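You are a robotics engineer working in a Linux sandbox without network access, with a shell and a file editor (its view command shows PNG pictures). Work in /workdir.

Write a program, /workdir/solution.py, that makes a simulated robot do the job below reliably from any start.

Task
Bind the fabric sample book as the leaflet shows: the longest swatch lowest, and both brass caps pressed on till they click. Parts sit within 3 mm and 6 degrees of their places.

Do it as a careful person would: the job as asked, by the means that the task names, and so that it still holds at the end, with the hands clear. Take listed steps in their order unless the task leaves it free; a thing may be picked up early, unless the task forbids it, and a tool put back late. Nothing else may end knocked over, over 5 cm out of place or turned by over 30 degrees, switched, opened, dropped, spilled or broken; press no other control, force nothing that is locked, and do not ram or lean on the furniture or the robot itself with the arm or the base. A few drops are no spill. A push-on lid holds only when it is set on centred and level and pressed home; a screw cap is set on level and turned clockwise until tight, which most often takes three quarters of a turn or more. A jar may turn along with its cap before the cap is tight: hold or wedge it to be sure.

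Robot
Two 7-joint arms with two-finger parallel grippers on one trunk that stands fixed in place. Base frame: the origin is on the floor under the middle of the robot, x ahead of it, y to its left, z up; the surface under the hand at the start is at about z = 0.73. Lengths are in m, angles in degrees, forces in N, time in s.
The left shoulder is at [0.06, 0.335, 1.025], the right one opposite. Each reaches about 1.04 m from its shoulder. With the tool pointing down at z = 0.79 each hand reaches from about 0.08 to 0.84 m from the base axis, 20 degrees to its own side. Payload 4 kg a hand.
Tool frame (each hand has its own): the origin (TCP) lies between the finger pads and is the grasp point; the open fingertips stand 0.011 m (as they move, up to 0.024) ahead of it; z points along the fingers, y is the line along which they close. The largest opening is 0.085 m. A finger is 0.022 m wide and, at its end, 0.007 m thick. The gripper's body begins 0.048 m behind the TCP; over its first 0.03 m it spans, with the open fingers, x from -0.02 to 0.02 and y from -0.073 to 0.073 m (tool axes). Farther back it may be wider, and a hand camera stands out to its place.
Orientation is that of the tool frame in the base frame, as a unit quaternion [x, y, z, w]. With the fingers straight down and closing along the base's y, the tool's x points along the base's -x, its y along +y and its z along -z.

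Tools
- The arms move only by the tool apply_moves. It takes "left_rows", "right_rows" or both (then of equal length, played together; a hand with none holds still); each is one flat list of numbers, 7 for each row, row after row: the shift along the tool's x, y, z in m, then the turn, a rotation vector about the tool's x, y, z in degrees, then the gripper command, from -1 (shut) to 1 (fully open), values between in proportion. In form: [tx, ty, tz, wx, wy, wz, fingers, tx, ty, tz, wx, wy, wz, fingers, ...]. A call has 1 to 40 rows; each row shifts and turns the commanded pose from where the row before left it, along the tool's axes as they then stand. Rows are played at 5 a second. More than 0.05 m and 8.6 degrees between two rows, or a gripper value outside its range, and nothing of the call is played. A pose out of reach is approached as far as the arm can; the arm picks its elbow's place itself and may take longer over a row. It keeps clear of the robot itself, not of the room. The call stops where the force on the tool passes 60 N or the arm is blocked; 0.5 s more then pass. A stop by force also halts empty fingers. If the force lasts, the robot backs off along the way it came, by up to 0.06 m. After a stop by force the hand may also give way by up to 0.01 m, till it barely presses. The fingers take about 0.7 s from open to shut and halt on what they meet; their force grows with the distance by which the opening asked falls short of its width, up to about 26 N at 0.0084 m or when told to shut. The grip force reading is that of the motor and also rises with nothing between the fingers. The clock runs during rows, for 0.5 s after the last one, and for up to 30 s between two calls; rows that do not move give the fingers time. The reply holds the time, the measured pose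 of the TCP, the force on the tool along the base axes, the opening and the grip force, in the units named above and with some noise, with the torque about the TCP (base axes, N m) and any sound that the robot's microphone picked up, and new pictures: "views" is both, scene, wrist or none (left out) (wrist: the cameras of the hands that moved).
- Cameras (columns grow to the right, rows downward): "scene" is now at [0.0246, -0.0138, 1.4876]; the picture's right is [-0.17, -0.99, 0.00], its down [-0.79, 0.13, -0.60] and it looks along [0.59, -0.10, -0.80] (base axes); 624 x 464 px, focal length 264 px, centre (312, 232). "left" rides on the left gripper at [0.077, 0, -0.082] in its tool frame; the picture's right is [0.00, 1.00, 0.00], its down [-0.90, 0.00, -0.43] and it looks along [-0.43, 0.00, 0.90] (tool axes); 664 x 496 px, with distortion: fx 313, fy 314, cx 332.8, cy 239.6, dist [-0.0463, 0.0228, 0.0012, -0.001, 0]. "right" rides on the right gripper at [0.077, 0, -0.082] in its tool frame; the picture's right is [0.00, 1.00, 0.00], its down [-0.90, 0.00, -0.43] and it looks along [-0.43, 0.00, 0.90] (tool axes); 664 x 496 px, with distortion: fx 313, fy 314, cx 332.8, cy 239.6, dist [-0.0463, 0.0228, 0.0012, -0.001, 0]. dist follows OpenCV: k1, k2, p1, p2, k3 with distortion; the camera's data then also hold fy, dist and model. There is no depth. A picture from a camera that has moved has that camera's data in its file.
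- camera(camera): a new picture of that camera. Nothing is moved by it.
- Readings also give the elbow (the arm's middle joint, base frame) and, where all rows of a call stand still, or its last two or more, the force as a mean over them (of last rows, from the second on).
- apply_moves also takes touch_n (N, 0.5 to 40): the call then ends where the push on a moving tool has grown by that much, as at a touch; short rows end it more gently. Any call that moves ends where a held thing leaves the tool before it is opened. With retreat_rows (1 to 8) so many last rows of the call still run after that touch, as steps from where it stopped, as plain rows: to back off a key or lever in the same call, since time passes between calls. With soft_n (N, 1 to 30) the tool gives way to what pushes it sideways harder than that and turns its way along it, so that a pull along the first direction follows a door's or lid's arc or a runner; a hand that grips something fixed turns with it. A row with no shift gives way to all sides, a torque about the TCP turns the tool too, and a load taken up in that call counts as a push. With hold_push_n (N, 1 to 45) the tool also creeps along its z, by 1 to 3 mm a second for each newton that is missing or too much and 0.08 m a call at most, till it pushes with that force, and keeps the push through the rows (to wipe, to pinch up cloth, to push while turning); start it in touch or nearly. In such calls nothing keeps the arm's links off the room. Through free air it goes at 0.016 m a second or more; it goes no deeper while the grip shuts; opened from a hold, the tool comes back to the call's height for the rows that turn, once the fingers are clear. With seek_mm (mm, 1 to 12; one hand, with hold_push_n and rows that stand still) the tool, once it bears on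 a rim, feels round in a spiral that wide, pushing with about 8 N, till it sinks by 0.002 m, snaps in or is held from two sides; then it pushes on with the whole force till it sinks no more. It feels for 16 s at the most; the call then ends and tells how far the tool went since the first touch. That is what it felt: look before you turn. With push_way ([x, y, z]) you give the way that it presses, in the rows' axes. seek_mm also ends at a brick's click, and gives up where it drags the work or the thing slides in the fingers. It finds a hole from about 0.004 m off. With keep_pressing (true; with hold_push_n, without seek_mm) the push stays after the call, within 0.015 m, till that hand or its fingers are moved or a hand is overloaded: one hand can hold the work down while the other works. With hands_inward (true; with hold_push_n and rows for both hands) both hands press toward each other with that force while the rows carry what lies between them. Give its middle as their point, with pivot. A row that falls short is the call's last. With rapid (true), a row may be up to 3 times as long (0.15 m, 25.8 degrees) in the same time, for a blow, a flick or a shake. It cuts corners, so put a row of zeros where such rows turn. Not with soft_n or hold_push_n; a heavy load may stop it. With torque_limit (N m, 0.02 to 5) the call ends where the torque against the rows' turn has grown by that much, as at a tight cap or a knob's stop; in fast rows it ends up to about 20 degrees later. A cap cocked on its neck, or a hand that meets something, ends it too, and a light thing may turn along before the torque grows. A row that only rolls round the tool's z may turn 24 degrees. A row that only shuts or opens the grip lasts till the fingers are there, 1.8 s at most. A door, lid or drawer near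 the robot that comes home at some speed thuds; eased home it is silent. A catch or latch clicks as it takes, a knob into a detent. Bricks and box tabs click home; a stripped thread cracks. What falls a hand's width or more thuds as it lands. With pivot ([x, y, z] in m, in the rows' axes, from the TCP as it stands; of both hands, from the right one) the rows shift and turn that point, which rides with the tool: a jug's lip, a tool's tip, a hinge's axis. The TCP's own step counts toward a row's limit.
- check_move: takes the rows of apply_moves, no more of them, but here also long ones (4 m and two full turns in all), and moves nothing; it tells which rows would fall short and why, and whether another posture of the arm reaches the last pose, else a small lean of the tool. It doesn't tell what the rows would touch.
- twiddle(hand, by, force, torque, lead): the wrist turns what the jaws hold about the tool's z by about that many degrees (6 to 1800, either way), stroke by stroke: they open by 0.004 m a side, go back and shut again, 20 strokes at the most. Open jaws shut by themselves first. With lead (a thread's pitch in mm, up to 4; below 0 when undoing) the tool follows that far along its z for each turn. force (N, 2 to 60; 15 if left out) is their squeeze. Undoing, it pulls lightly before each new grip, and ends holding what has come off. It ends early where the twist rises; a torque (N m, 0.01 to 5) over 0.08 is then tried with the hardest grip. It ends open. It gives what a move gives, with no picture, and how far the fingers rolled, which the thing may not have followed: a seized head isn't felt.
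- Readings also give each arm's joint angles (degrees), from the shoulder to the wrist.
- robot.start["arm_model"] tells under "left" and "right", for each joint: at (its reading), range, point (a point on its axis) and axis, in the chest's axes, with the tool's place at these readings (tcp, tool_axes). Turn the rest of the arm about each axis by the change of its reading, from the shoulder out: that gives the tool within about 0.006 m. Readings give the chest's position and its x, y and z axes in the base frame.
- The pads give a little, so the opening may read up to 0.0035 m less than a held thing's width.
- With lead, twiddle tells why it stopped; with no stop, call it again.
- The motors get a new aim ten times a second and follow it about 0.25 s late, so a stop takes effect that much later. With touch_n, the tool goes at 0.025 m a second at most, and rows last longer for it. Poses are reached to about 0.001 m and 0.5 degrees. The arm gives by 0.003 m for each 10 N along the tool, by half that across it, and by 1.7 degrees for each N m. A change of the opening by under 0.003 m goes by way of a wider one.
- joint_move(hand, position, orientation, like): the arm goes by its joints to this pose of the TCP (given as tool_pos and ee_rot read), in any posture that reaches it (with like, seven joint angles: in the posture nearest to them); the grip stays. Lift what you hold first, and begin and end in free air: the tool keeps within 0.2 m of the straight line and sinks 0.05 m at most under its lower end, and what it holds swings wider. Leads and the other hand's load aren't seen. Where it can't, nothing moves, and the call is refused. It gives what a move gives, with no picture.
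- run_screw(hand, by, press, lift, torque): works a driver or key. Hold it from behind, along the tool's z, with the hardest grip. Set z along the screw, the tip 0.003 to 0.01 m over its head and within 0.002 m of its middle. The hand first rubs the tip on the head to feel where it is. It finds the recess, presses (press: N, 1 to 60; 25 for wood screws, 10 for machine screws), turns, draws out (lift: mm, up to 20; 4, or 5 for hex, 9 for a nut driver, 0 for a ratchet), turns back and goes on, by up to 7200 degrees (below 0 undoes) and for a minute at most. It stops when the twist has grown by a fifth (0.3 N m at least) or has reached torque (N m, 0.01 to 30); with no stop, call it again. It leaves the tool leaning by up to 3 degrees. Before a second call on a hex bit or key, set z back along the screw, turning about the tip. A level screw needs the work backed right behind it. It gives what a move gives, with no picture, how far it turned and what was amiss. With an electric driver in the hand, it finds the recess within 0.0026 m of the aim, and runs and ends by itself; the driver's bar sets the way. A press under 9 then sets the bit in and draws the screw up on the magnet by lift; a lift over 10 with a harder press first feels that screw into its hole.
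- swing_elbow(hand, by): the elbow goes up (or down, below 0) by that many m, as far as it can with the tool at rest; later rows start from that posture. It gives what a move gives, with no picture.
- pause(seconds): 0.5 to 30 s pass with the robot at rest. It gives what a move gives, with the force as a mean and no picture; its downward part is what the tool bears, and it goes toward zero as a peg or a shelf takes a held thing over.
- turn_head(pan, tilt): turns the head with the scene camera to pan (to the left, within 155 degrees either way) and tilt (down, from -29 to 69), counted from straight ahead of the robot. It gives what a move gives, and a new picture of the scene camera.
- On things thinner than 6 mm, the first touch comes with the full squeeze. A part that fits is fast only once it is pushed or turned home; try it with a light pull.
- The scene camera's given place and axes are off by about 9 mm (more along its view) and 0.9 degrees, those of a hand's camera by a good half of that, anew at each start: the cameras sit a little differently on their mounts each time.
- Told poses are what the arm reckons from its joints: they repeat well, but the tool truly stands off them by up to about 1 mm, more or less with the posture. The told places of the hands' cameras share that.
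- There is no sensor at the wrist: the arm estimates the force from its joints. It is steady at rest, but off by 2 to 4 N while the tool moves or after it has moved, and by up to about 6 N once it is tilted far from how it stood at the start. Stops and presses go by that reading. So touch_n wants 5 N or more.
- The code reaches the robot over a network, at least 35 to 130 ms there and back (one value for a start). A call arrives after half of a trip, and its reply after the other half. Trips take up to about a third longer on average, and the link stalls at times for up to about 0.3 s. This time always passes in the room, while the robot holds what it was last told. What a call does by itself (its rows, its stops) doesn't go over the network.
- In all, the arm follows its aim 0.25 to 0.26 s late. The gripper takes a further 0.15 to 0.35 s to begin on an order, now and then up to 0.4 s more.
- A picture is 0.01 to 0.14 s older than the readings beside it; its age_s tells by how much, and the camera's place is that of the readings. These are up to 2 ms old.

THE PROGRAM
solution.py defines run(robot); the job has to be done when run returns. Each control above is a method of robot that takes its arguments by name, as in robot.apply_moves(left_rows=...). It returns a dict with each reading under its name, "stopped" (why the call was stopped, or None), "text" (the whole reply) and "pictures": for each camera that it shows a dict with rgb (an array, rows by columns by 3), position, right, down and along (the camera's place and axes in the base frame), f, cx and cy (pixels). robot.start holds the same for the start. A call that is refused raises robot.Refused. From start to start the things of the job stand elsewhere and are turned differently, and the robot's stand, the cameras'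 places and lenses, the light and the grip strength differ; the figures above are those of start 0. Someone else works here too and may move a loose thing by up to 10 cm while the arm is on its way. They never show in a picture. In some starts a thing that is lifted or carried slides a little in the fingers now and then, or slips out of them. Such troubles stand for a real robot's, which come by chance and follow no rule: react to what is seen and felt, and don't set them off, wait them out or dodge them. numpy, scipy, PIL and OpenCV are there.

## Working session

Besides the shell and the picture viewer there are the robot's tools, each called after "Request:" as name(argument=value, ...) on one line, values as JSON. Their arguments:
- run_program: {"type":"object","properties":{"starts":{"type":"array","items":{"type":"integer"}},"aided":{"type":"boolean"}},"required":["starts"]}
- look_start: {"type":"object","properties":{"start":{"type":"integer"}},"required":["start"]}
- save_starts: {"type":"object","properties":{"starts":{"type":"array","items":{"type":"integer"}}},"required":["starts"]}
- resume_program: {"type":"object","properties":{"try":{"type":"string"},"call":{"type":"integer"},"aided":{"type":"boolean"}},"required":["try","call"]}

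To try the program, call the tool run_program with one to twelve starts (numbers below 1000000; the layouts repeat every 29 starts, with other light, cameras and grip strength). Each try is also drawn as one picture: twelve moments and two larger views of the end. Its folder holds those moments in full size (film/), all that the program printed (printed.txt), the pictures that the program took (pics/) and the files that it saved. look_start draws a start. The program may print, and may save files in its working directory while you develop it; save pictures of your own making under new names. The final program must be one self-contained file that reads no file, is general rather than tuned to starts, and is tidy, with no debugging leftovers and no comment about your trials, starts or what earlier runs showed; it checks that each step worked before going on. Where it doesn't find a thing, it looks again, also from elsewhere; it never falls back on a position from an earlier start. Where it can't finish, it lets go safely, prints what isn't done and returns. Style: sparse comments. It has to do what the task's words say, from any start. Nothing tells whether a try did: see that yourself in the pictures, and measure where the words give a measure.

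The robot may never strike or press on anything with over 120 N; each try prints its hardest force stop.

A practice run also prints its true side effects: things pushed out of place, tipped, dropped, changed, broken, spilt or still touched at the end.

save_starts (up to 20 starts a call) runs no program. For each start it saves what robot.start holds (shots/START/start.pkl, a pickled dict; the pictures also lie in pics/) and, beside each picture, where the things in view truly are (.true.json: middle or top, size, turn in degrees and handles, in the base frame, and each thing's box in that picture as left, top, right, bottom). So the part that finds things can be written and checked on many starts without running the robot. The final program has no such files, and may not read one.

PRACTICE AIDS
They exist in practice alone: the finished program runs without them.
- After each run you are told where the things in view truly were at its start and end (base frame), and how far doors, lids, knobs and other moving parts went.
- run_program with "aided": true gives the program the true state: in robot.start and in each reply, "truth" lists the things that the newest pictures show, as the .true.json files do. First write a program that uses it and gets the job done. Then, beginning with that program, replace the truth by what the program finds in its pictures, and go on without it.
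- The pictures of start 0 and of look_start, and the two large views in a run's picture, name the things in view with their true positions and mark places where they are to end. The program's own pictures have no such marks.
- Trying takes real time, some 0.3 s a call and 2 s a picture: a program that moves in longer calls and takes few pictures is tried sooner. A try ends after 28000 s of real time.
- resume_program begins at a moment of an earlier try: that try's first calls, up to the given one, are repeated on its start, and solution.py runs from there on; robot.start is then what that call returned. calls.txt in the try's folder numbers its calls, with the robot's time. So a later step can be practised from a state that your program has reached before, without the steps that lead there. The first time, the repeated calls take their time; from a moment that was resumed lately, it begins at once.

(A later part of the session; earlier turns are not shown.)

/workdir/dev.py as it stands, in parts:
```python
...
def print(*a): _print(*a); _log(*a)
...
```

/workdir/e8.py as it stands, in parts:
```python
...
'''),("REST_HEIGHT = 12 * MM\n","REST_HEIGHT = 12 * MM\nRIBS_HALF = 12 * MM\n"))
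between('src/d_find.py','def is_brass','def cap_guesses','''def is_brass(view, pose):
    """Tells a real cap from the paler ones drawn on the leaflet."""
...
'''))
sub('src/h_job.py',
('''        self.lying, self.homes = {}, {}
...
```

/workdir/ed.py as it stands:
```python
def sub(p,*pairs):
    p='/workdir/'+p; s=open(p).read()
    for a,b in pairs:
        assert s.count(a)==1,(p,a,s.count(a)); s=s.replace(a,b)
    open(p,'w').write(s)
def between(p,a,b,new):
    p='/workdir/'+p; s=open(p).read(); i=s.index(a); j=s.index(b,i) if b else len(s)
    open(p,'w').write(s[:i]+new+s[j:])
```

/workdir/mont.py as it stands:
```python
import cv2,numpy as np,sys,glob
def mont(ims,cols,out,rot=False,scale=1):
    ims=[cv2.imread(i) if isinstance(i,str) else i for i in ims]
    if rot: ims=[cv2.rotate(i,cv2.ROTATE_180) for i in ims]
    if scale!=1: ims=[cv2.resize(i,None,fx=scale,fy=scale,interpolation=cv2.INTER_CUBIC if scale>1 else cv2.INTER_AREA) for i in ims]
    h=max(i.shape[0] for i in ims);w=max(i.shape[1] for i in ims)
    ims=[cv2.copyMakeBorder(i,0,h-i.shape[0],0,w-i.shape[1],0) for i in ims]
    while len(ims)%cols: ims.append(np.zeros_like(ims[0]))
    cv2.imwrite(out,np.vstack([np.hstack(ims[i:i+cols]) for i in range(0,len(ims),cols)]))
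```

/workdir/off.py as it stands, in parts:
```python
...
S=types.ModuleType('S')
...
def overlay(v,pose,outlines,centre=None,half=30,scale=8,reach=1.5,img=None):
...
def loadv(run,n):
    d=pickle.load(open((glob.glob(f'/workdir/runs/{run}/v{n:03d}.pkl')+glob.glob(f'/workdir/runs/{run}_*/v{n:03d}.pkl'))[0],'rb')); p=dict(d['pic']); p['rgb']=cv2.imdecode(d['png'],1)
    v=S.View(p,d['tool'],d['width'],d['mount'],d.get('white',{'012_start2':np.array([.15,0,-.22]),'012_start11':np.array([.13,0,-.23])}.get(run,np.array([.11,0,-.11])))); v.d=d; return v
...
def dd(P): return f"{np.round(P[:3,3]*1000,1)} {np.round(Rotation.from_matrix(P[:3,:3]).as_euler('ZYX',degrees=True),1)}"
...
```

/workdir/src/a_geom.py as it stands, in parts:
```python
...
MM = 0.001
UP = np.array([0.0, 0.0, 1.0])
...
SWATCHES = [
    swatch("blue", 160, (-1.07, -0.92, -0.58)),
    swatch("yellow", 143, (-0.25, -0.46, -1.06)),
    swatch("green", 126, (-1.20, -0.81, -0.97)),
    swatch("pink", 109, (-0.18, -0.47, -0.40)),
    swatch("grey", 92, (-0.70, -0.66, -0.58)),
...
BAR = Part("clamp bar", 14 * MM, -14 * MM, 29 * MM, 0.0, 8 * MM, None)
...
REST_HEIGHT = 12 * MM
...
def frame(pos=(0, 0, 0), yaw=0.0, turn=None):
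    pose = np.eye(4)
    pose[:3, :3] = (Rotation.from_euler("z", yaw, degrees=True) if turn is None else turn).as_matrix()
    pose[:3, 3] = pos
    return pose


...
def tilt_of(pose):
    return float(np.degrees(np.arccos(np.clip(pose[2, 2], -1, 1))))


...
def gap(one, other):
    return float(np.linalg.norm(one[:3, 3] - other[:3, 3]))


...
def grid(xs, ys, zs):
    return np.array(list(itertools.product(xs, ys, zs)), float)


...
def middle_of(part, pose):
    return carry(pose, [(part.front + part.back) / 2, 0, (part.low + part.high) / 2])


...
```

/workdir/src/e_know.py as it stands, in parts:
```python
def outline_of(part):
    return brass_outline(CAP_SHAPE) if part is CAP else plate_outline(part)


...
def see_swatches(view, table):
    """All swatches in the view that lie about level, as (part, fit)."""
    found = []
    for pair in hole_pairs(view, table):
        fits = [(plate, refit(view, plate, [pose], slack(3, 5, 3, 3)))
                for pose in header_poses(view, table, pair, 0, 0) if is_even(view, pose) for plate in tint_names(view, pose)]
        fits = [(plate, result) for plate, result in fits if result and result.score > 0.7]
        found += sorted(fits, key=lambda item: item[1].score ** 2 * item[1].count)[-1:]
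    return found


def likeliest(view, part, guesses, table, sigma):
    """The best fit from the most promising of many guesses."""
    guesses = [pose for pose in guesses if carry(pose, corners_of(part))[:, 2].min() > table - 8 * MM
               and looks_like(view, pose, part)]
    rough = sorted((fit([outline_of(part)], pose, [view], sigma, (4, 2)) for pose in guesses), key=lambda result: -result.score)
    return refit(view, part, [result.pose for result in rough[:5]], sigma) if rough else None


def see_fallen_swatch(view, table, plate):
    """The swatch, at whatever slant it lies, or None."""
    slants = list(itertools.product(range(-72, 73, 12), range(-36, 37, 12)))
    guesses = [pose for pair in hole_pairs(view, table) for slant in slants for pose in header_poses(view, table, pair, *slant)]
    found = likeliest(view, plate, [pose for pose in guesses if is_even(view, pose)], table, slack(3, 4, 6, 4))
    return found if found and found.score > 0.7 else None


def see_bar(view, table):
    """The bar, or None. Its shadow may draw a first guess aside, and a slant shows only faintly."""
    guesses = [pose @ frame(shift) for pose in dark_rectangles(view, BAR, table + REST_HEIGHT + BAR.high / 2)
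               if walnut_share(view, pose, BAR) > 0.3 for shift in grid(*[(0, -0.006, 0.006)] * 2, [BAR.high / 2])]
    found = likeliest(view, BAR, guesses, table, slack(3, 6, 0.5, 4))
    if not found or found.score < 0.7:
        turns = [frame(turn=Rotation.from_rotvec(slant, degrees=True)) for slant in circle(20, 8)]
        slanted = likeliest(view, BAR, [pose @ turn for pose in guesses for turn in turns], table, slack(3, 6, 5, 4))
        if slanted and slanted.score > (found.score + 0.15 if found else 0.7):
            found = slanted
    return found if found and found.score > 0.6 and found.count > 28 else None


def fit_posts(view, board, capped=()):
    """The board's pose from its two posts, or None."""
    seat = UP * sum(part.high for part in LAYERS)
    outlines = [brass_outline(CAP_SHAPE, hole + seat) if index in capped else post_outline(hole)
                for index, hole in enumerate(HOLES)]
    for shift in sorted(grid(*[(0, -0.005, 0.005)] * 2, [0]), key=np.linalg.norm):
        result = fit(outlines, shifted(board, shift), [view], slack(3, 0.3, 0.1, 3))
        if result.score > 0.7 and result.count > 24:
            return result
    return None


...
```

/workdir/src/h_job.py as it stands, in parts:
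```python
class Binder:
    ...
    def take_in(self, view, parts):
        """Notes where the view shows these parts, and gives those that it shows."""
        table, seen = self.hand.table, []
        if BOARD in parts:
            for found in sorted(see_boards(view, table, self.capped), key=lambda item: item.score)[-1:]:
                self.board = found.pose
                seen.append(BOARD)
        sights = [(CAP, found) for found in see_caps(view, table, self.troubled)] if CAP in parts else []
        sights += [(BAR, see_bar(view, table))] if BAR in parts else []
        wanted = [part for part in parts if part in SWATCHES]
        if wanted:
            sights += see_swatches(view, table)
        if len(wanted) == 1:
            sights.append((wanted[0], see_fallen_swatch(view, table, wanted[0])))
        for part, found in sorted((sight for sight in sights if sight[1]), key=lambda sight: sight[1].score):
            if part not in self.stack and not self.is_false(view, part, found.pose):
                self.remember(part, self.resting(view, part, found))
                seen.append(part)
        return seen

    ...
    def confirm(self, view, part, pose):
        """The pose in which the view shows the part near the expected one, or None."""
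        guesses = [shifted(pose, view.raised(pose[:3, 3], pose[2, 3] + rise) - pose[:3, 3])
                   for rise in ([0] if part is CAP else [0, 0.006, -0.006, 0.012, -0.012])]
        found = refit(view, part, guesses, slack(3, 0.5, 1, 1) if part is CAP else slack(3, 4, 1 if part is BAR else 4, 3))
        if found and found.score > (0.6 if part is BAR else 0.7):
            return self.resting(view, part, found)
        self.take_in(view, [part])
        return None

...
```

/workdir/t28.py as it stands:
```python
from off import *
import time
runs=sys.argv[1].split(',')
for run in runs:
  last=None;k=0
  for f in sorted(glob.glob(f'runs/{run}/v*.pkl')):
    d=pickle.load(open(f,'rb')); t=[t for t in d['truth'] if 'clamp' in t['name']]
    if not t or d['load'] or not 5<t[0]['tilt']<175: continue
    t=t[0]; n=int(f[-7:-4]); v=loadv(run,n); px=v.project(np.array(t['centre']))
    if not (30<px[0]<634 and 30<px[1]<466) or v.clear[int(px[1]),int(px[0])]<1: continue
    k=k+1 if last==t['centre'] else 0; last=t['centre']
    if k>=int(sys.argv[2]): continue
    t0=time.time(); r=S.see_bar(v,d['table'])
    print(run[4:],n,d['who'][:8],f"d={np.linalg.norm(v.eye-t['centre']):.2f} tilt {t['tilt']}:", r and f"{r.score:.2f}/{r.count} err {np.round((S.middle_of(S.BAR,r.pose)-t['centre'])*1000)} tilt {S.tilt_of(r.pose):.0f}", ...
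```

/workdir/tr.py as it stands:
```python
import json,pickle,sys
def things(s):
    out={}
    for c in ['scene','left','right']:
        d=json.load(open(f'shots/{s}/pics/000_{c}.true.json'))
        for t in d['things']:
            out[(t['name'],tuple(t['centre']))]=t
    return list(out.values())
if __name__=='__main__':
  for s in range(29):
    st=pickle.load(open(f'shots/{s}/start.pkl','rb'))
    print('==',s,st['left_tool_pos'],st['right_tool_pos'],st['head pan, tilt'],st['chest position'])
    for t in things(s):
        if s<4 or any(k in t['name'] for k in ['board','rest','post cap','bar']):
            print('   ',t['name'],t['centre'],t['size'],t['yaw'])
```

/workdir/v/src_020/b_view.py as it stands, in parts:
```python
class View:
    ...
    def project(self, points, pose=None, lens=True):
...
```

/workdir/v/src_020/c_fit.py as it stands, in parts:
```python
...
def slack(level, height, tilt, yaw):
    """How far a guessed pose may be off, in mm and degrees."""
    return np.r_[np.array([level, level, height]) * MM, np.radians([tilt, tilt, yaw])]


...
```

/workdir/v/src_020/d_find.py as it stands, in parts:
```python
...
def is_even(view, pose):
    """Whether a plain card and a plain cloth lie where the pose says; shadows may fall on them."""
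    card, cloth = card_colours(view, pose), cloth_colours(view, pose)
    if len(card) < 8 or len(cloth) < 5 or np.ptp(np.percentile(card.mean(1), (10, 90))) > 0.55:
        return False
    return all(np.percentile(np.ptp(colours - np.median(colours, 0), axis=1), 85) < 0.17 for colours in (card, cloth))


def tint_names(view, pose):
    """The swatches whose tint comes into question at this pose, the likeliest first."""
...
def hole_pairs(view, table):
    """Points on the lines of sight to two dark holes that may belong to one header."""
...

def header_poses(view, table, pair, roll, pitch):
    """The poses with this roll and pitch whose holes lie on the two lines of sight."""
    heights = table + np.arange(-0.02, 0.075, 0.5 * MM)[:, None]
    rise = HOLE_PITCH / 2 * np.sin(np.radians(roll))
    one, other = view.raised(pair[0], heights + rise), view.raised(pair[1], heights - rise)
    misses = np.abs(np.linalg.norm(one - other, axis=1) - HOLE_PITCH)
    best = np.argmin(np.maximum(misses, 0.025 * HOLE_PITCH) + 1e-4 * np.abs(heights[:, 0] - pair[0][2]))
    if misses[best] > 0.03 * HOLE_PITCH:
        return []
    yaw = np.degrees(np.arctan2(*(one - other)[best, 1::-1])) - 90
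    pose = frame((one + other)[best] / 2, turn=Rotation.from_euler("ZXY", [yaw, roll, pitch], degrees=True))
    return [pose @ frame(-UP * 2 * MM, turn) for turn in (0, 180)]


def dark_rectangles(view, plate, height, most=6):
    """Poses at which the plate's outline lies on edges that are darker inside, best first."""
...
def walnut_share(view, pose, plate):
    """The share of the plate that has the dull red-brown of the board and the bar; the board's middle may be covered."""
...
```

View /workdir/v/a.png

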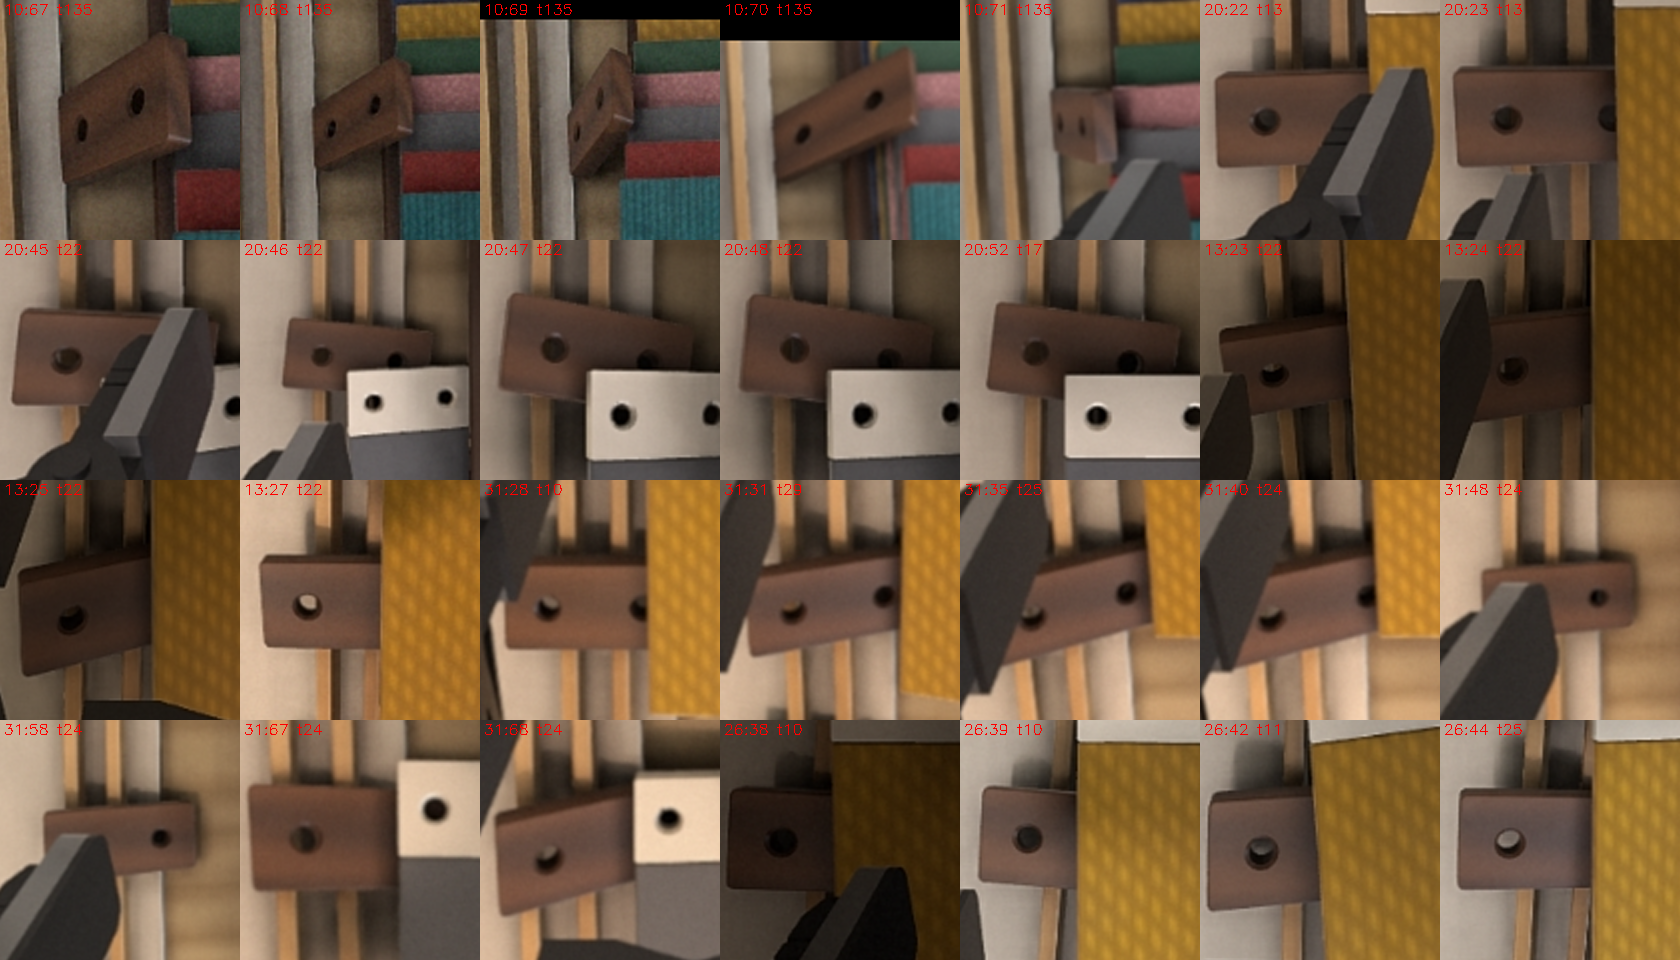

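```bash
cd /workdir && python - <<'E'
from ed import *
sub('src/d_find.py',
('''def header_poses(view, table, pair, roll, pitch):
    """The poses with this roll and pitch whose holes lie on the two lines of sight."""''','''def holed_poses(view, table, plate, pair, roll=0, pitch=0):
    """The plate's poses with this roll and pitch whose holes lie on the two lines of sight."""'''),
('''    return [pose @ frame(-UP * 2 * MM, turn) for turn in (0, 180)]''','''    return [pose @ frame(UP * (2.5 * MM - plate.high), turn) for turn in ([0] if plate is BAR else [0, 180])]'''),
('''                for pose in header_poses(view, table, pair, 0, 0) if is_even(view, pose) for plate in tint_names(view, pose)]''',
'''                for pose in holed_poses(view, table, SWATCHES[0], pair) if is_even(view, pose) for plate in tint_names(view, pose)]'''),
('''def see_fallen_swatch(view, table, plate):
    """The swatch, at whatever slant it lies, or None."""
    slants = list(itertools.product(range(-72, 73, 12), range(-36, 37, 12)))
    guesses = [pose for pair in hole_pairs(view, table) for slant in slants for pose in header_poses(view, table, pair, *slant)]
    found = likeliest(view, plate, [pose for pose in guesses if is_even(view, pose)], table, slack(3, 4, 6, 4))
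''','''def see_fallen(view, table, plate):
    """The plate, at whatever slant it lies, or None."""
    slants = list(itertools.product(range(-72, 73, 12), range(-60, 61, 15) if plate is BAR else range(-36, 37, 12)))
    guesses = [pose for pair in hole_pairs(view, table) for slant in slants for pose in holed_poses(view, table, plate, pair, *slant)]
    found = likeliest(view, plate, [pose for pose in guesses if plate is BAR or is_even(view, pose)], table, slack(3, 4, 6, 4))
'''))
sub('src/h_job.py',('see_fallen_swatch(','see_fallen('))
sub('t28.py',('r=S.see_bar(v,d[\'table\'])','r=S.see_bar(v,d[\'table\']); q=S.see_fallen(v,d[\'table\'],S.BAR)'),
('''f"{time.time()-t0:.0f}s")''','''"|", q and f"{q.score:.2f}/{q.count} err {np.round((S.middle_of(S.BAR,q.pose)-t['centre'])*1000)} tilt {S.tilt_of(q.pose):.0f}", len(S.hole_pairs(v,d['table'])), f"{time.time()-t0:.0f}s")'''))
E
grep -n "header_poses\|see_fallen" src/*.py; python t28.py 022_start10,022_start20,021_start31 7
```

```text
src/d_find.py:77:def header_poses(view, table, pair, roll, pitch):
src/e_know.py:38:                for pose in header_poses(view, table, pair, 0, 0) if is_even(view, pose) for plate in tint_names(view, pose)]
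src/e_know.py:52:def see_fallen_swatch(view, table, plate):
src/e_know.py:55:    guesses = [pose for pair in hole_pairs(view, table) for slant in slants for pose in header_poses(view, table, pair, *slant)]
src/h_job.py:131:            sights.append((wanted[0], see_fallen_swatch(view, table, wanted[0])))
start10 67 view_of d=0.20 tilt 135: None 0s
start10 68 search d=0.28 tilt 135: None 1s
start10 69 search d=0.34 tilt 135: None 0s
start10 70 search d=0.31 tilt 135: None 1s
start10 71 search d=0.29 tilt 135: None 0s
start10 72 search d=0.28 tilt 135: 0.62/72 err [  0.  -5. -16.] tilt 0 1s
start10 73 view_of d=0.18 tilt 135: None 0s
start20 22 view_of d=0.21 tilt 13: 0.91/43 err [ 2. -0. -0.] tilt 15 0s
start20 23 approach d=0.19 tilt 13: None 0s
start20 45 view_of d=0.21 tilt 22: 0.74/46 err [ 2. -2.  6.] tilt 0 0s
start20 46 search d=0.27 tilt 22: 0.65/80 err [ 1. -0.  4.] tilt 0 1s
start20 47 view_of d=0.19 tilt 22: None 0s
start20 48 view_of d=0.19 tilt 22: None 0s
start20 51 approach d=0.20 tilt 17: 0.62/80 err [ 1. -2.  6.] tilt 0 0s
start20 52 approach d=0.20 tilt 17: None 0s
start31 28 approach d=0.22 tilt 10: None 0s
start31 31 approach d=0.22 tilt 29: None 0s
start31 32 approach d=0.21 tilt 29: None 0s
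start31 35 approach d=0.22 tilt 25: None 0s
start31 37 approach d=0.21 tilt 25: None 0s
start31 38 approach d=0.22 tilt 25: None 0s
start31 40 approach d=0.21 tilt 24: None 0s
start31 48 search d=0.28 tilt 24: None 0s
start31 49 search d=0.27 tilt 24: 0.82/80 err [ 0.  0. -0.] tilt 25 0s
start31 56 approach d=0.19 tilt 24: 0.81/80 err [ 1. -0. -1.] tilt 24 0s
start31 58 search d=0.28 tilt 24: None 0s
start31 59 search d=0.27 tilt 24: 0.74/80 err [ 0. -1.  0.] tilt 24 1s
start31 64 approach d=0.22 tilt 24: 0.71/70 err [ 1.  0. -1.] tilt 22 0s
start31 66 search d=0.28 tilt 24: None 0s
start31 67 approach d=0.18 tilt 24: None 0s
start31 68 view_of d=0.22 tilt 24: None 0s
start31 70 approach d=0.17 tilt 24: 0.71/80 err [-0.  1. -3.] tilt 29 0s
start31 71 approach d=0.21 tilt 24: 0.76/80 err [ 2.  2. -5.] tilt 26 0s
start31 72 view_of d=0.22 tilt 24: None 0s
start31 74 approach d=0.19 tilt 23: 0.62/80 err [-1. -1.  5.] tilt 0 0s
start31 75 approach d=0.19 tilt 23: 0.80/80 err [-1. -0.  0.] tilt 20 0s
start31 82 approach d=0.28 tilt 23: None 0s
start31 90 search d=0.27 tilt 23: 0.68/80 err [-1.  1. -2.] tilt 0 1s
start31 92 search d=0.32 tilt 23: 0.85/80 err [ 1.  1. -2.] tilt 19 1s
start31 97 approach d=0.18 tilt 23: 0.72/80 err [-0.  1.  0.] tilt 24 0s
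start31 98 approach d=0.19 tilt 23: None 0sTraceback (most recent call last):
  File "<stdin>", line 2, in <module>
  File "/workdir/ed.py", line 4, in sub
    assert s.count(a)==1,(p,a,s.count(a)); s=s.replace(a,b)
           ^^^^^^^^^^^^^
AssertionError: ('/workdir/src/d_find.py', '                for pose in header_poses(view, table, pair, 0, 0) if is_even(view, pose) for plate in tint_names(view, pose)]', 0)
```

```bash
cd /workdir && python - <<'E'
from ed import *
sub('src/d_find.py',
('''def header_poses(view, table, pair, roll, pitch):
    """The poses with this roll and pitch whose holes lie on the two lines of sight."""''','''def holed_poses(view, table, plate, pair, roll=0, pitch=0):
    """The plate's poses with this roll and pitch whose holes lie on the two lines of sight."""'''),
('''    return [pose @ frame(-UP * 2 * MM, turn) for turn in (0, 180)]''','''    return [pose @ frame(UP * (2.5 * MM - plate.high), turn) for turn in ([0] if plate is BAR else [0, 180])]'''))
sub('src/e_know.py',
('''                for pose in header_poses(view, table, pair, 0, 0) if is_even(view, pose) for plate in tint_names(view, pose)]''',
'''                for pose in holed_poses(view, table, SWATCHES[0], pair) if is_even(view, pose) for plate in tint_names(view, pose)]'''),
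('''def see_fallen_swatch(view, table, plate):
    """The swatch, at whatever slant it lies, or None."""
    slants = list(itertools.product(range(-72, 73, 12), range(-36, 37, 12)))
    guesses = [pose for pair in hole_pairs(view, table) for slant in slants for pose in header_poses(view, table, pair, *slant)]
    found = likeliest(view, plate, [pose for pose in guesses if is_even(view, pose)], table, slack(3, 4, 6, 4))
''','''def see_fallen(view, table, plate):
    """The plate, at whatever slant it lies, or None."""
    slants = list(itertools.product(range(-72, 73, 12), range(-60, 61, 15) if plate is BAR else range(-36, 37, 12)))
    guesses = [pose for pair in hole_pairs(view, table) for slant in slants for pose in holed_poses(view, table, plate, pair, *slant)]
    found = likeliest(view, plate, [pose for pose in guesses if plate is BAR or is_even(view, pose)], table, slack(3, 4, 6, 4))
'''))
sub('src/h_job.py',('see_fallen_swatch(','see_fallen('))
sub('t28.py',('r=S.see_bar(v,d[\'table\'])','r=S.see_bar(v,d[\'table\']); q=S.see_fallen(v,d[\'table\'],S.BAR)'),
('''f"{time.time()-t0:.0f}s")''','''"|", q and f"{q.score:.2f}/{q.count} err {np.round((S.middle_of(S.BAR,q.pose)-t['centre'])*1000)} tilt {S.tilt_of(q.pose):.0f}", len(S.hole_pairs(v,d['table'])), f"{time.time()-t0:.0f}s")'''))
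E
grep -n "header_poses\|see_fallen" src/*.py; python t28.py 022_start10,022_start20,021_start31 7 | cut -c6-
```

```text
src/e_know.py:52:def see_fallen(view, table, plate):
src/h_job.py:131:            sights.append((wanted[0], see_fallen(view, table, wanted[0])))
10 67 view_of d=0.20 tilt 135: None | 0.75/80 err [ 1.  1. -1.] tilt 45 2 0s
10 68 search d=0.28 tilt 135: None | None 2 0s
10 69 search d=0.34 tilt 135: None | None 0 0s
10 70 search d=0.31 tilt 135: None | 0.75/80 err [-0.  0. -0.] tilt 46 1 1s
10 71 search d=0.29 tilt 135: None | None 0 0s
10 72 search d=0.28 tilt 135: 0.62/72 err [  0.  -5. -16.] tilt 0 | 0.79/71 err [1. 2. 4.] tilt 48 4 1s
10 73 view_of d=0.18 tilt 135: None | 0.85/80 err [-0.  1.  5.] tilt 47 3 0s
20 22 view_of d=0.21 tilt 13: 0.91/43 err [ 2. -0. -0.] tilt 15 | None 3 0s
20 23 approach d=0.19 tilt 13: None | None 2 0s
20 45 view_of d=0.21 tilt 22: 0.74/46 err [ 2. -2.  6.] tilt 0 | None 2 0s
20 46 search d=0.27 tilt 22: 0.65/80 err [ 1. -0.  4.] tilt 0 | None 20 1s
20 47 view_of d=0.19 tilt 22: None | None 4 0s
20 48 view_of d=0.19 tilt 22: None | None 4 0s
20 51 approach d=0.20 tilt 17: 0.62/80 err [ 1. -2.  6.] tilt 0 | None 13 1s
20 52 approach d=0.20 tilt 17: None | None 19 0s
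31 28 approach d=0.22 tilt 10: None | None 3 0s
31 31 approach d=0.22 tilt 29: None | None 2 0s
31 32 approach d=0.21 tilt 29: None | None 1 0s
31 35 approach d=0.22 tilt 25: None | None 2 0s
31 37 approach d=0.21 tilt 25: None | None 2 0s
31 38 approach d=0.22 tilt 25: None | None 2 0s
31 40 approach d=0.21 tilt 24: None | None 1 0s
31 48 search d=0.28 tilt 24: None | None 3 0s
31 49 search d=0.27 tilt 24: 0.82/80 err [ 0.  0. -0.] tilt 25 | 0.82/80 err [ 0.  0. -0.] tilt 25 23 1s
31 56 approach d=0.19 tilt 24: 0.81/80 err [ 1. -0. -1.] tilt 24 | 0.81/80 err [ 1. -0. -1.] tilt 24 5 1s
31 58 search d=0.28 tilt 24: None | None 6 0s
31 59 search d=0.27 tilt 24: 0.74/80 err [ 0. -1.  0.] tilt 24 | 0.75/80 err [ 0. -1. -1.] tilt 24 14 1s
31 64 approach d=0.22 tilt 24: 0.71/70 err [ 1.  0. -1.] tilt 22 | 0.74/70 err [ 1. -1. -2.] tilt 24 2 0s
31 66 search d=0.28 tilt 24: None | None 7 0s
31 67 approach d=0.18 tilt 24: None | None 4 0s
31 68 view_of d=0.22 tilt 24: None | None 2 0s
31 70 approach d=0.17 tilt 24: 0.71/80 err [-0.  1. -3.] tilt 29 | 0.71/80 err [-0.  1. -3.] tilt 29 11 1s
31 71 approach d=0.21 tilt 24: 0.76/80 err [ 2.  2. -5.] tilt 26 | 0.76/80 err [ 2.  2. -5.] tilt 27 4 0s
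31 72 view_of d=0.22 tilt 24: None | None 2 0s
31 74 approach d=0.19 tilt 23: 0.62/80 err [-1. -1.  5.] tilt 0 | 0.75/80 err [-1. -1.  3.] tilt 20 6 1s
31 75 approach d=0.19 tilt 23: 0.80/80 err [-1. -0.  0.] tilt 20 | 0.79/80 err [-1. -0.  0.] tilt 20 7 1s
31 82 approach d=0.28 tilt 23: None | None 2 0s
31 90 search d=0.27 tilt 23: 0.68/80 err [-1.  1. -2.] tilt 0 | 0.74/80 err [-1.  1. -3.] tilt 16 9 1s
31 92 search d=0.32 tilt 23: 0.85/80 err [ 1.  1. -2.] tilt 19 | 0.82/80 err [ 1.  1. -3.] tilt 21 2 1s
31 97 approach d=0.18 tilt 23: 0.72/80 err [-0.  1.  0.] tilt 24 | None 3 0s
31 98 approach d=0.19 tilt 23: None | 0.76/80 err [-0. -1.  1.] tilt 22 6 1s
```

```bash
cd /workdir && cat > t30.py <<'E'
from off import *
import time,re
rows=[]
for run in sorted(glob.glob('runs/01[5-9]_start*')+glob.glob('runs/02*_start*')):
  k=0
  for f in sorted(glob.glob(f'{run}/v*.pkl')):
    d=pickle.load(open(f,'rb')); t=[t for t in d['truth'] if 'clamp' in t['name']]
    if not t or d['load'] or t[0]['tilt']>3 or t[0]['centre'][2]>0.76 or not np.any(d['mount']): continue
    t=t[0]; n=int(f[-7:-4]); v=loadv(run[5:],n); px=v.project(np.array(t['centre']))
    if not (30<px[0]<634 and 30<px[1]<466) or v.clear[int(px[1]),int(px[0])]<1: continue
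    k+=1
    if k%3: continue
    T=d['table']
    guesses = [pose @ S.frame(shift) for pose in S.dark_rectangles(v, S.BAR, T + S.REST_HEIGHT + S.BAR.high / 2)
               if S.walnut_share(v, pose, S.BAR) > 0.3 for shift in S.grid(*[(0, -0.006, 0.006)] * 2, [S.BAR.high / 2])]
    r=S.likeliest(v, S.BAR, guesses, T, S.slack(3, 6, 0.5, 4))
    if r and r.score>0.8: rows.append(1); continue
    q=S.see_fallen(v,T,S.BAR); rows.append(0)
    if q: print(run[5:],n,d['who'][:8],f"d={np.linalg.norm(v.eye-t['centre']):.2f}", r and f"{r.score:.2f}/{r.count} err {np.round((S.middle_of(S.BAR,r.pose)-t['centre'])*1000)}","|", f"{q.score:.2f}/{q.count} err {np.round((S.middle_of(S.BAR,q.pose)-t['centre'])*1000)} tilt {S.tilt_of(q.pose):.0f}")
print(len(rows),sum(rows))
E
time python t30.py
```

```text
015_start4 31 approach d=0.19 0.79/80 err [-2. -1. -0.] | 0.76/80 err [-2. -1.  0.] tilt 5
015_start8 31 approach d=0.21 0.78/80 err [-2.  1. -0.] | 0.78/80 err [-2.  1. -0.] tilt 2
016_start30 29 view_of_ d=0.22 0.57/74 err [ 2. -4.  5.] | 0.72/76 err [-2.  3. -5.] tilt 4
016_start30 45 view_of_ d=0.22 0.78/76 err [-0.  0. -1.] | 0.79/76 err [-0.  1. -1.] tilt 1
016_start4 22 search d=0.31 0.78/80 err [-0.  3. -5.] | 0.75/80 err [-1.  3. -5.] tilt 2
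016_start4 35 view_of_ d=0.21 0.70/80 err [-1. -3.  0.] | 0.86/80 err [-1. -0. -2.] tilt 2
016_start4 40 approach d=0.21 0.76/80 err [-1. -1. -2.] | 0.75/80 err [-1. -0. -2.] tilt 3
016_start90 38 approach d=0.20 0.80/80 err [ 1. -1. -1.] | 0.75/80 err [0. 2. 2.] tilt 8
019_start32 43 approach d=0.21 0.70/80 err [ 1. -0. -2.] | 0.76/80 err [ 0.  2. -0.] tilt 8
019_start33 37 approach d=0.20 0.74/80 err [-0. -1. -2.] | 0.75/80 err [-0. -1. -2.] tilt 0
021_start25 38 view_of d=0.22 0.61/80 err [ 1. -4.  0.] | 0.85/80 err [ 1. -1.  2.] tilt 3
021_start25 44 view_of d=0.22 0.79/80 err [ 0. -2.  1.] | 0.84/80 err [ 1. -0. -1.] tilt 1
021_start25 49 approach d=0.20 0.75/80 err [ 1. -1. -1.] | 0.78/80 err [ 1. -3. -2.] tilt 5
021_start25 56 approach d=0.18 0.66/80 err [-1. -5.  8.] | 0.75/80 err [ 1.  1. -1.] tilt 4
021_start25 66 view_of d=0.22 0.72/80 err [ 1. -1.  3.] | 0.79/80 err [1. 1. 0.] tilt 1
021_start25 70 view_of d=0.27 0.62/52 err [ 2. -1.  0.] | 0.79/52 err [ 2.  2. -0.] tilt 1
021_start25 77 approach d=0.18 0.79/80 err [ 0. -1. -0.] | 0.88/80 err [ 0. -1.  0.] tilt 6
021_start4 18 view_of d=0.20 0.79/80 err [-1. -1. -1.] | 0.85/80 err [-1. -2.  2.] tilt 3
021_start4 30 view_of d=0.20 0.78/80 err [-1. -1. -1.] | 0.80/80 err [-1. -1. -1.] tilt 1
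021_start4 35 approach d=0.23 0.79/80 err [ 1.  1. -3.] | 0.79/80 err [ 0.  0. -3.] tilt 1
022_start10 19 search d=0.31 0.78/80 err [ 1. -0. -2.] | 0.79/80 err [ 1.  0. -2.] tilt 3
022_start10 26 view_of d=0.22 0.78/80 err [ 0. -1.  2.] | 0.85/80 err [ 1.  1. -2.] tilt 1
022_start10 32 view_of d=0.22 0.79/80 err [ 0. -1.  2.] | 0.84/80 err [ 1.  1. -1.] tilt 1
022_start10 66 approach d=0.19 0.75/80 err [1. 1. 1.] | 0.82/80 err [1. 1. 1.] tilt 8
022_start13 16 view_of d=0.22 None | 0.75/72 err [21. -1. 10.] tilt 72
022_start13 35 search d=0.32 0.78/80 err [ 0.  2. -3.] | 0.75/80 err [-0.  2. -3.] tilt 1
022_start13 80 approach d=0.20 0.72/80 err [ 6. -1. 15.] | 0.89/80 err [-1. -0. -5.] tilt 10
022_start20 29 search d=0.27 0.75/80 err [ 1. -0.  0.] | 0.93/80 err [  1.   4. -10.] tilt 13
022_start20 35 approach d=0.19 0.80/80 err [ 1. -0.  1.] | 0.76/80 err [ 1. -0.  2.] tilt 6
022_start20 66 search d=0.28 0.79/80 err [ 1. -1.  1.] | 0.78/80 err [ 1.  0. -1.] tilt 11
022_start26 21 approach d=0.24 None | 0.89/80 err [-0.  1. -1.] tilt 1
022_start26 24 approach d=0.24 0.57/77 err [ 1. -7.  7.] | 0.93/76 err [1. 0. 1.] tilt 1
022_start26 62 search d=0.28 0.80/80 err [-1. -1.  3.] | 0.84/80 err [-0.  2. -2.] tilt 2
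022_start26 76 view_of d=0.22 0.71/80 err [ 0. -2.  2.] | 0.91/80 err [-0.  0.  1.] tilt 2
022_start26 105 search d=0.26 0.70/80 err [-0. -1.  2.] | 0.78/80 err [-0.  2. -3.] tilt 5
022_start4 43 approach d=0.21 0.71/80 err [-1. -0. -2.] | 0.76/80 err [-1. -1. -3.] tilt 3
022_start4 56 approach d=0.30 None | 0.78/80 err [-2. -0. -6.] tilt 1
022_start4 75 approach d=0.19 0.79/80 err [-1. -0.  0.] | 0.88/80 err [-1. -0.  2.] tilt 7
022_start4 79 search d=0.32 0.71/80 err [ 2.  2. -5.] | 0.72/80 err [ 2.  2. -5.] tilt 2
107 44
real	1m2.037s
user	0m38.216s
sys	0m1.880s
```

```bash
cd /workdir && python - <<'E'
from ed import *
between('src/e_know.py','def see_bar(view, table):','def fit_posts(','''def see_bar(view, table, any_way):
    """The bar, or None. Its shadow may draw a first guess aside, and a slant shows only faintly."""
    guesses = [pose @ frame(shift) for pose in dark_rectangles(view, BAR, table + REST_HEIGHT + BAR.high / 2)
               if walnut_share(view, pose, BAR) > 0.3 for shift in grid(*[(0, -0.006, 0.006)] * 2, [BAR.high / 2])]
    guesses += [pose for pair in hole_pairs(view, table) for pose in holed_poses(view, table, BAR, pair)]
    found = likeliest(view, BAR, guesses, table, slack(3, 6, 0.5, 4))
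    found = found if found and found.score > 0.6 and found.count > 28 else None
    slanted = see_fallen(view, table, BAR) if any_way and not (found and found.score > 0.8) else None
    return slanted if slanted and (not found or slanted.score > found.score + 0.06) else found


''')
sub('src/h_job.py',('see_bar(view, table))]','see_bar(view, table, self.troubled))]'),
('''        if found and found.score > (0.6 if part is BAR else 0.7):
            return self.resting''','''        if part is BAR and found and found.score < 0.8:
            other = see_bar(view, self.hand.table, self.troubled)
            found = other if other and other.score > found.score and gap(other.pose, pose) < 0.025 else found
        if found and found.score > (0.6 if part is BAR else 0.7):
            return self.resting'''))
sub('t28.py',("r=S.see_bar(v,d['table'])","r=S.see_bar(v,d['table'],True)"))
E
cat ed.py; sed -n 45,78p src/e_know.py
cat > t30.py <<'E'
from off import *
import time,re
rows=[]
for run in sorted(glob.glob('runs/01[5-9]_start*')+glob.glob('runs/02*_start*')):
  k=0
  for f in sorted(glob.glob(f'{run}/v*.pkl')):
    d=pickle.load(open(f,'rb')); t=[t for t in d['truth'] if 'clamp' in t['name']]
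    if not t or d['load'] or t[0]['tilt']>3 or t[0]['centre'][2]>0.76 or not np.any(d['mount']): continue
    t=t[0]; n=int(f[-7:-4]); v=loadv(run[5:],n); px=v.project(np.array(t['centre']))
    if not (30<px[0]<634 and 30<px[1]<466) or v.clear[int(px[1]),int(px[0])]<1: continue
    k+=1
    if k%3!=int(sys.argv[1]): continue
    r=S.see_bar(v,d['table'],True)
    e=r and (S.middle_of(S.BAR,r.pose)-t['centre'])*1000
    rows.append(r is not None)
    if r and (np.abs(e).max()>4 or S.tilt_of(r.pose)>4): print(run[5:],n,d['who'][:8],f"d={np.linalg.norm(v.eye-t['centre']):.2f}", f"{r.score:.2f}/{r.count} err {np.round(e)} tilt {S.tilt_of(r.pose):.0f}")
print(len(rows),sum(rows))
E
python t30.py 0 & python t30.py 1 > v/o1.txt; wait; cat v/o1.txt
```

```text
def sub(p,*pairs):
    p='/workdir/'+p; s=open(p).read()
    for a,b in pairs:
        assert s.count(a)==1,(p,a,s.count(a)); s=s.replace(a,b)
    open(p,'w').write(s)
def between(p,a,b,new):
    p='/workdir/'+p; s=open(p).read(); i=s.index(a); j=s.index(b,i) if b else len(s)
    open(p,'w').write(s[:i]+new+s[j:])
    """The best fit from the most promising of many guesses."""
    guesses = [pose for pose in guesses if carry(pose, corners_of(part))[:, 2].min() > table - 8 * MM
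               and looks_like(view, pose, part)]
    rough = sorted((fit([outline_of(part)], pose, [view], sigma, (4, 2)) for pose in guesses), key=lambda result: -result.score)
    return refit(view, part, [result.pose for result in rough[:5]], sigma) if rough else None


def see_fallen(view, table, plate):
    """The plate, at whatever slant it lies, or None."""
    slants = list(itertools.product(range(-72, 73, 12), range(-60, 61, 15) if plate is BAR else range(-36, 37, 12)))
    guesses = [pose for pair in hole_pairs(view, table) for slant in slants for pose in holed_poses(view, table, plate, pair, *slant)]
    found = likeliest(view, plate, [pose for pose in guesses if plate is BAR or is_even(view, pose)], table, slack(3, 4, 6, 4))
    return found if found and found.score > 0.7 else None


def see_bar(view, table, any_way):
    """The bar, or None. Its shadow may draw a first guess aside, and a slant shows only faintly."""
    guesses = [pose @ frame(shift) for pose in dark_rectangles(view, BAR, table + REST_HEIGHT + BAR.high / 2)
               if walnut_share(view, pose, BAR) > 0.3 for shift in grid(*[(0, -0.006, 0.006)] * 2, [BAR.high / 2])]
    guesses += [pose for pair in hole_pairs(view, table) for pose in holed_poses(view, table, BAR, pair)]
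    found = likeliest(view, BAR, guesses, table, slack(3, 6, 0.5, 4))
    found = found if found and found.score > 0.6 and found.count > 28 else None
    slanted = see_fallen(view, table, BAR) if any_way and not (found and found.score > 0.8) else None
    return slanted if slanted and (not found or slanted.score > found.score + 0.06) else found


def fit_posts(view, board, capped=()):
    """The board's pose from its two posts, or None."""
    seat = UP * sum(part.high for part in LAYERS)
    outlines = [brass_outline(CAP_SHAPE, hole + seat) if index in capped else post_outline(hole)
                for index, hole in enumerate(HOLES)]
    for shift in sorted(grid(*[(0, -0.005, 0.005)] * 2, [0]), key=np.linalg.norm):
        result = fit(outlines, shifted(board, shift), [view], slack(3, 0.3, 0.1, 3))
        if result.score > 0.7 and result.count > 24:
016_start4 17 approach d=0.28 0.88/48 err [-5. -1. -4.] tilt 0
016_start4 22 search d=0.31 0.78/80 err [-0.  3. -5.] tilt 0
016_start60 38 search d=0.26 0.85/80 err [-2.  2. -5.] tilt 0
019_start32 43 approach d=0.21 0.76/80 err [ 0.  2. -0.] tilt 8
021_start25 77 approach d=0.18 0.88/80 err [ 0. -1.  0.] tilt 6
022_start10 66 approach d=0.19 0.82/80 err [1. 1. 1.] tilt 8
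022_start13 16 view_of d=0.22 0.75/72 err [21. -1. 10.] tilt 72
022_start13 80 approach d=0.20 0.89/80 err [-1. -0. -5.] tilt 10
022_start20 29 search d=0.27 0.85/80 err [ 1.  3. -7.] tilt 0
022_start20 38 search d=0.28 0.84/80 err [ 1.  2. -4.] tilt 0
022_start4 47 search d=0.32 0.80/80 err [ 3.  3. -7.] tilt 0
022_start4 56 approach d=0.30 0.78/80 err [-3.  1. -7.] tilt 0
022_start4 75 approach d=0.19 0.88/80 err [-1. -0.  2.] tilt 7
022_start4 79 search d=0.32 0.72/80 err [ 2.  2. -6.] tilt 0
107 88
015_start26 8 view_of_ d=0.21 0.65/52 err [ 2. -4.  6.] tilt 0
015_start4 15 approach d=0.27 0.89/72 err [-5. -0. -4.] tilt 0
016_start4 26 view_of_ d=0.21 0.82/80 err [-1.  0. -4.] tilt 0
019_start33 32 approach d=0.18 0.72/80 err [-1.  1.  2.] tilt 7
019_start33 50 approach d=0.17 0.84/80 err [-1.  1.  1.] tilt 6
022_start13 39 view_of d=0.23 0.72/75 err [ 24. -23.  24.] tilt 73
022_start13 73 view_of d=0.24 0.73/78 err [ 24. -20.  21.] tilt 72
022_start13 81 approach d=0.19 0.79/80 err [-2. -0. -6.] tilt 14
022_start20 30 search d=0.28 0.85/80 err [ 1.  2. -5.] tilt 0
022_start20 39 search d=0.34 0.81/80 err [ 4.  2. -5.] tilt 0
022_start20 67 search d=0.28 0.90/80 err [ 0.  3. -8.] tilt 12
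022_start26 22 view_of d=0.20 0.90/59 err [-2.  4. -6.] tilt 0
022_start26 36 view_of d=0.20 0.90/62 err [-2.  4. -6.] tilt 0
022_start4 38 search d=0.32 0.82/80 err [ 2.  2. -6.] tilt 0
022_start4 59 approach d=0.30 0.75/80 err [-4.  1. -6.] tilt 0
022_start4 80 approach d=0.19 0.85/80 err [-0.  0.  2.] tilt 12
121 93
```

```bash
cd /workdir && cat > t31.py <<'E'
from off import *
ims=[]
for n in (16,39,73,80):
    v=loadv('022_start13',n); r=S.see_bar(v,v.d['table'],True); print(dd(r.pose),r.score)
    ims.append(overlay(v,r.pose,[S.outline_of(S.BAR)],half=70,scale=3))
cv2.imwrite('v/a.png',np.hstack(ims))
E
python t31.py
```

```text
[667.5 188.9 754.4] [-117.8   53.2   58. ] 0.75
[670.1 160.1 768.6] [ 65.5 -53.9 -59.9] 0.72
[670.  162.9 765.3] [ 64.9 -53.3 -59.2] 0.7307692307692307
[659.1 131.5 724.7] [ 6.3 10.   0.9] 0.8875
```

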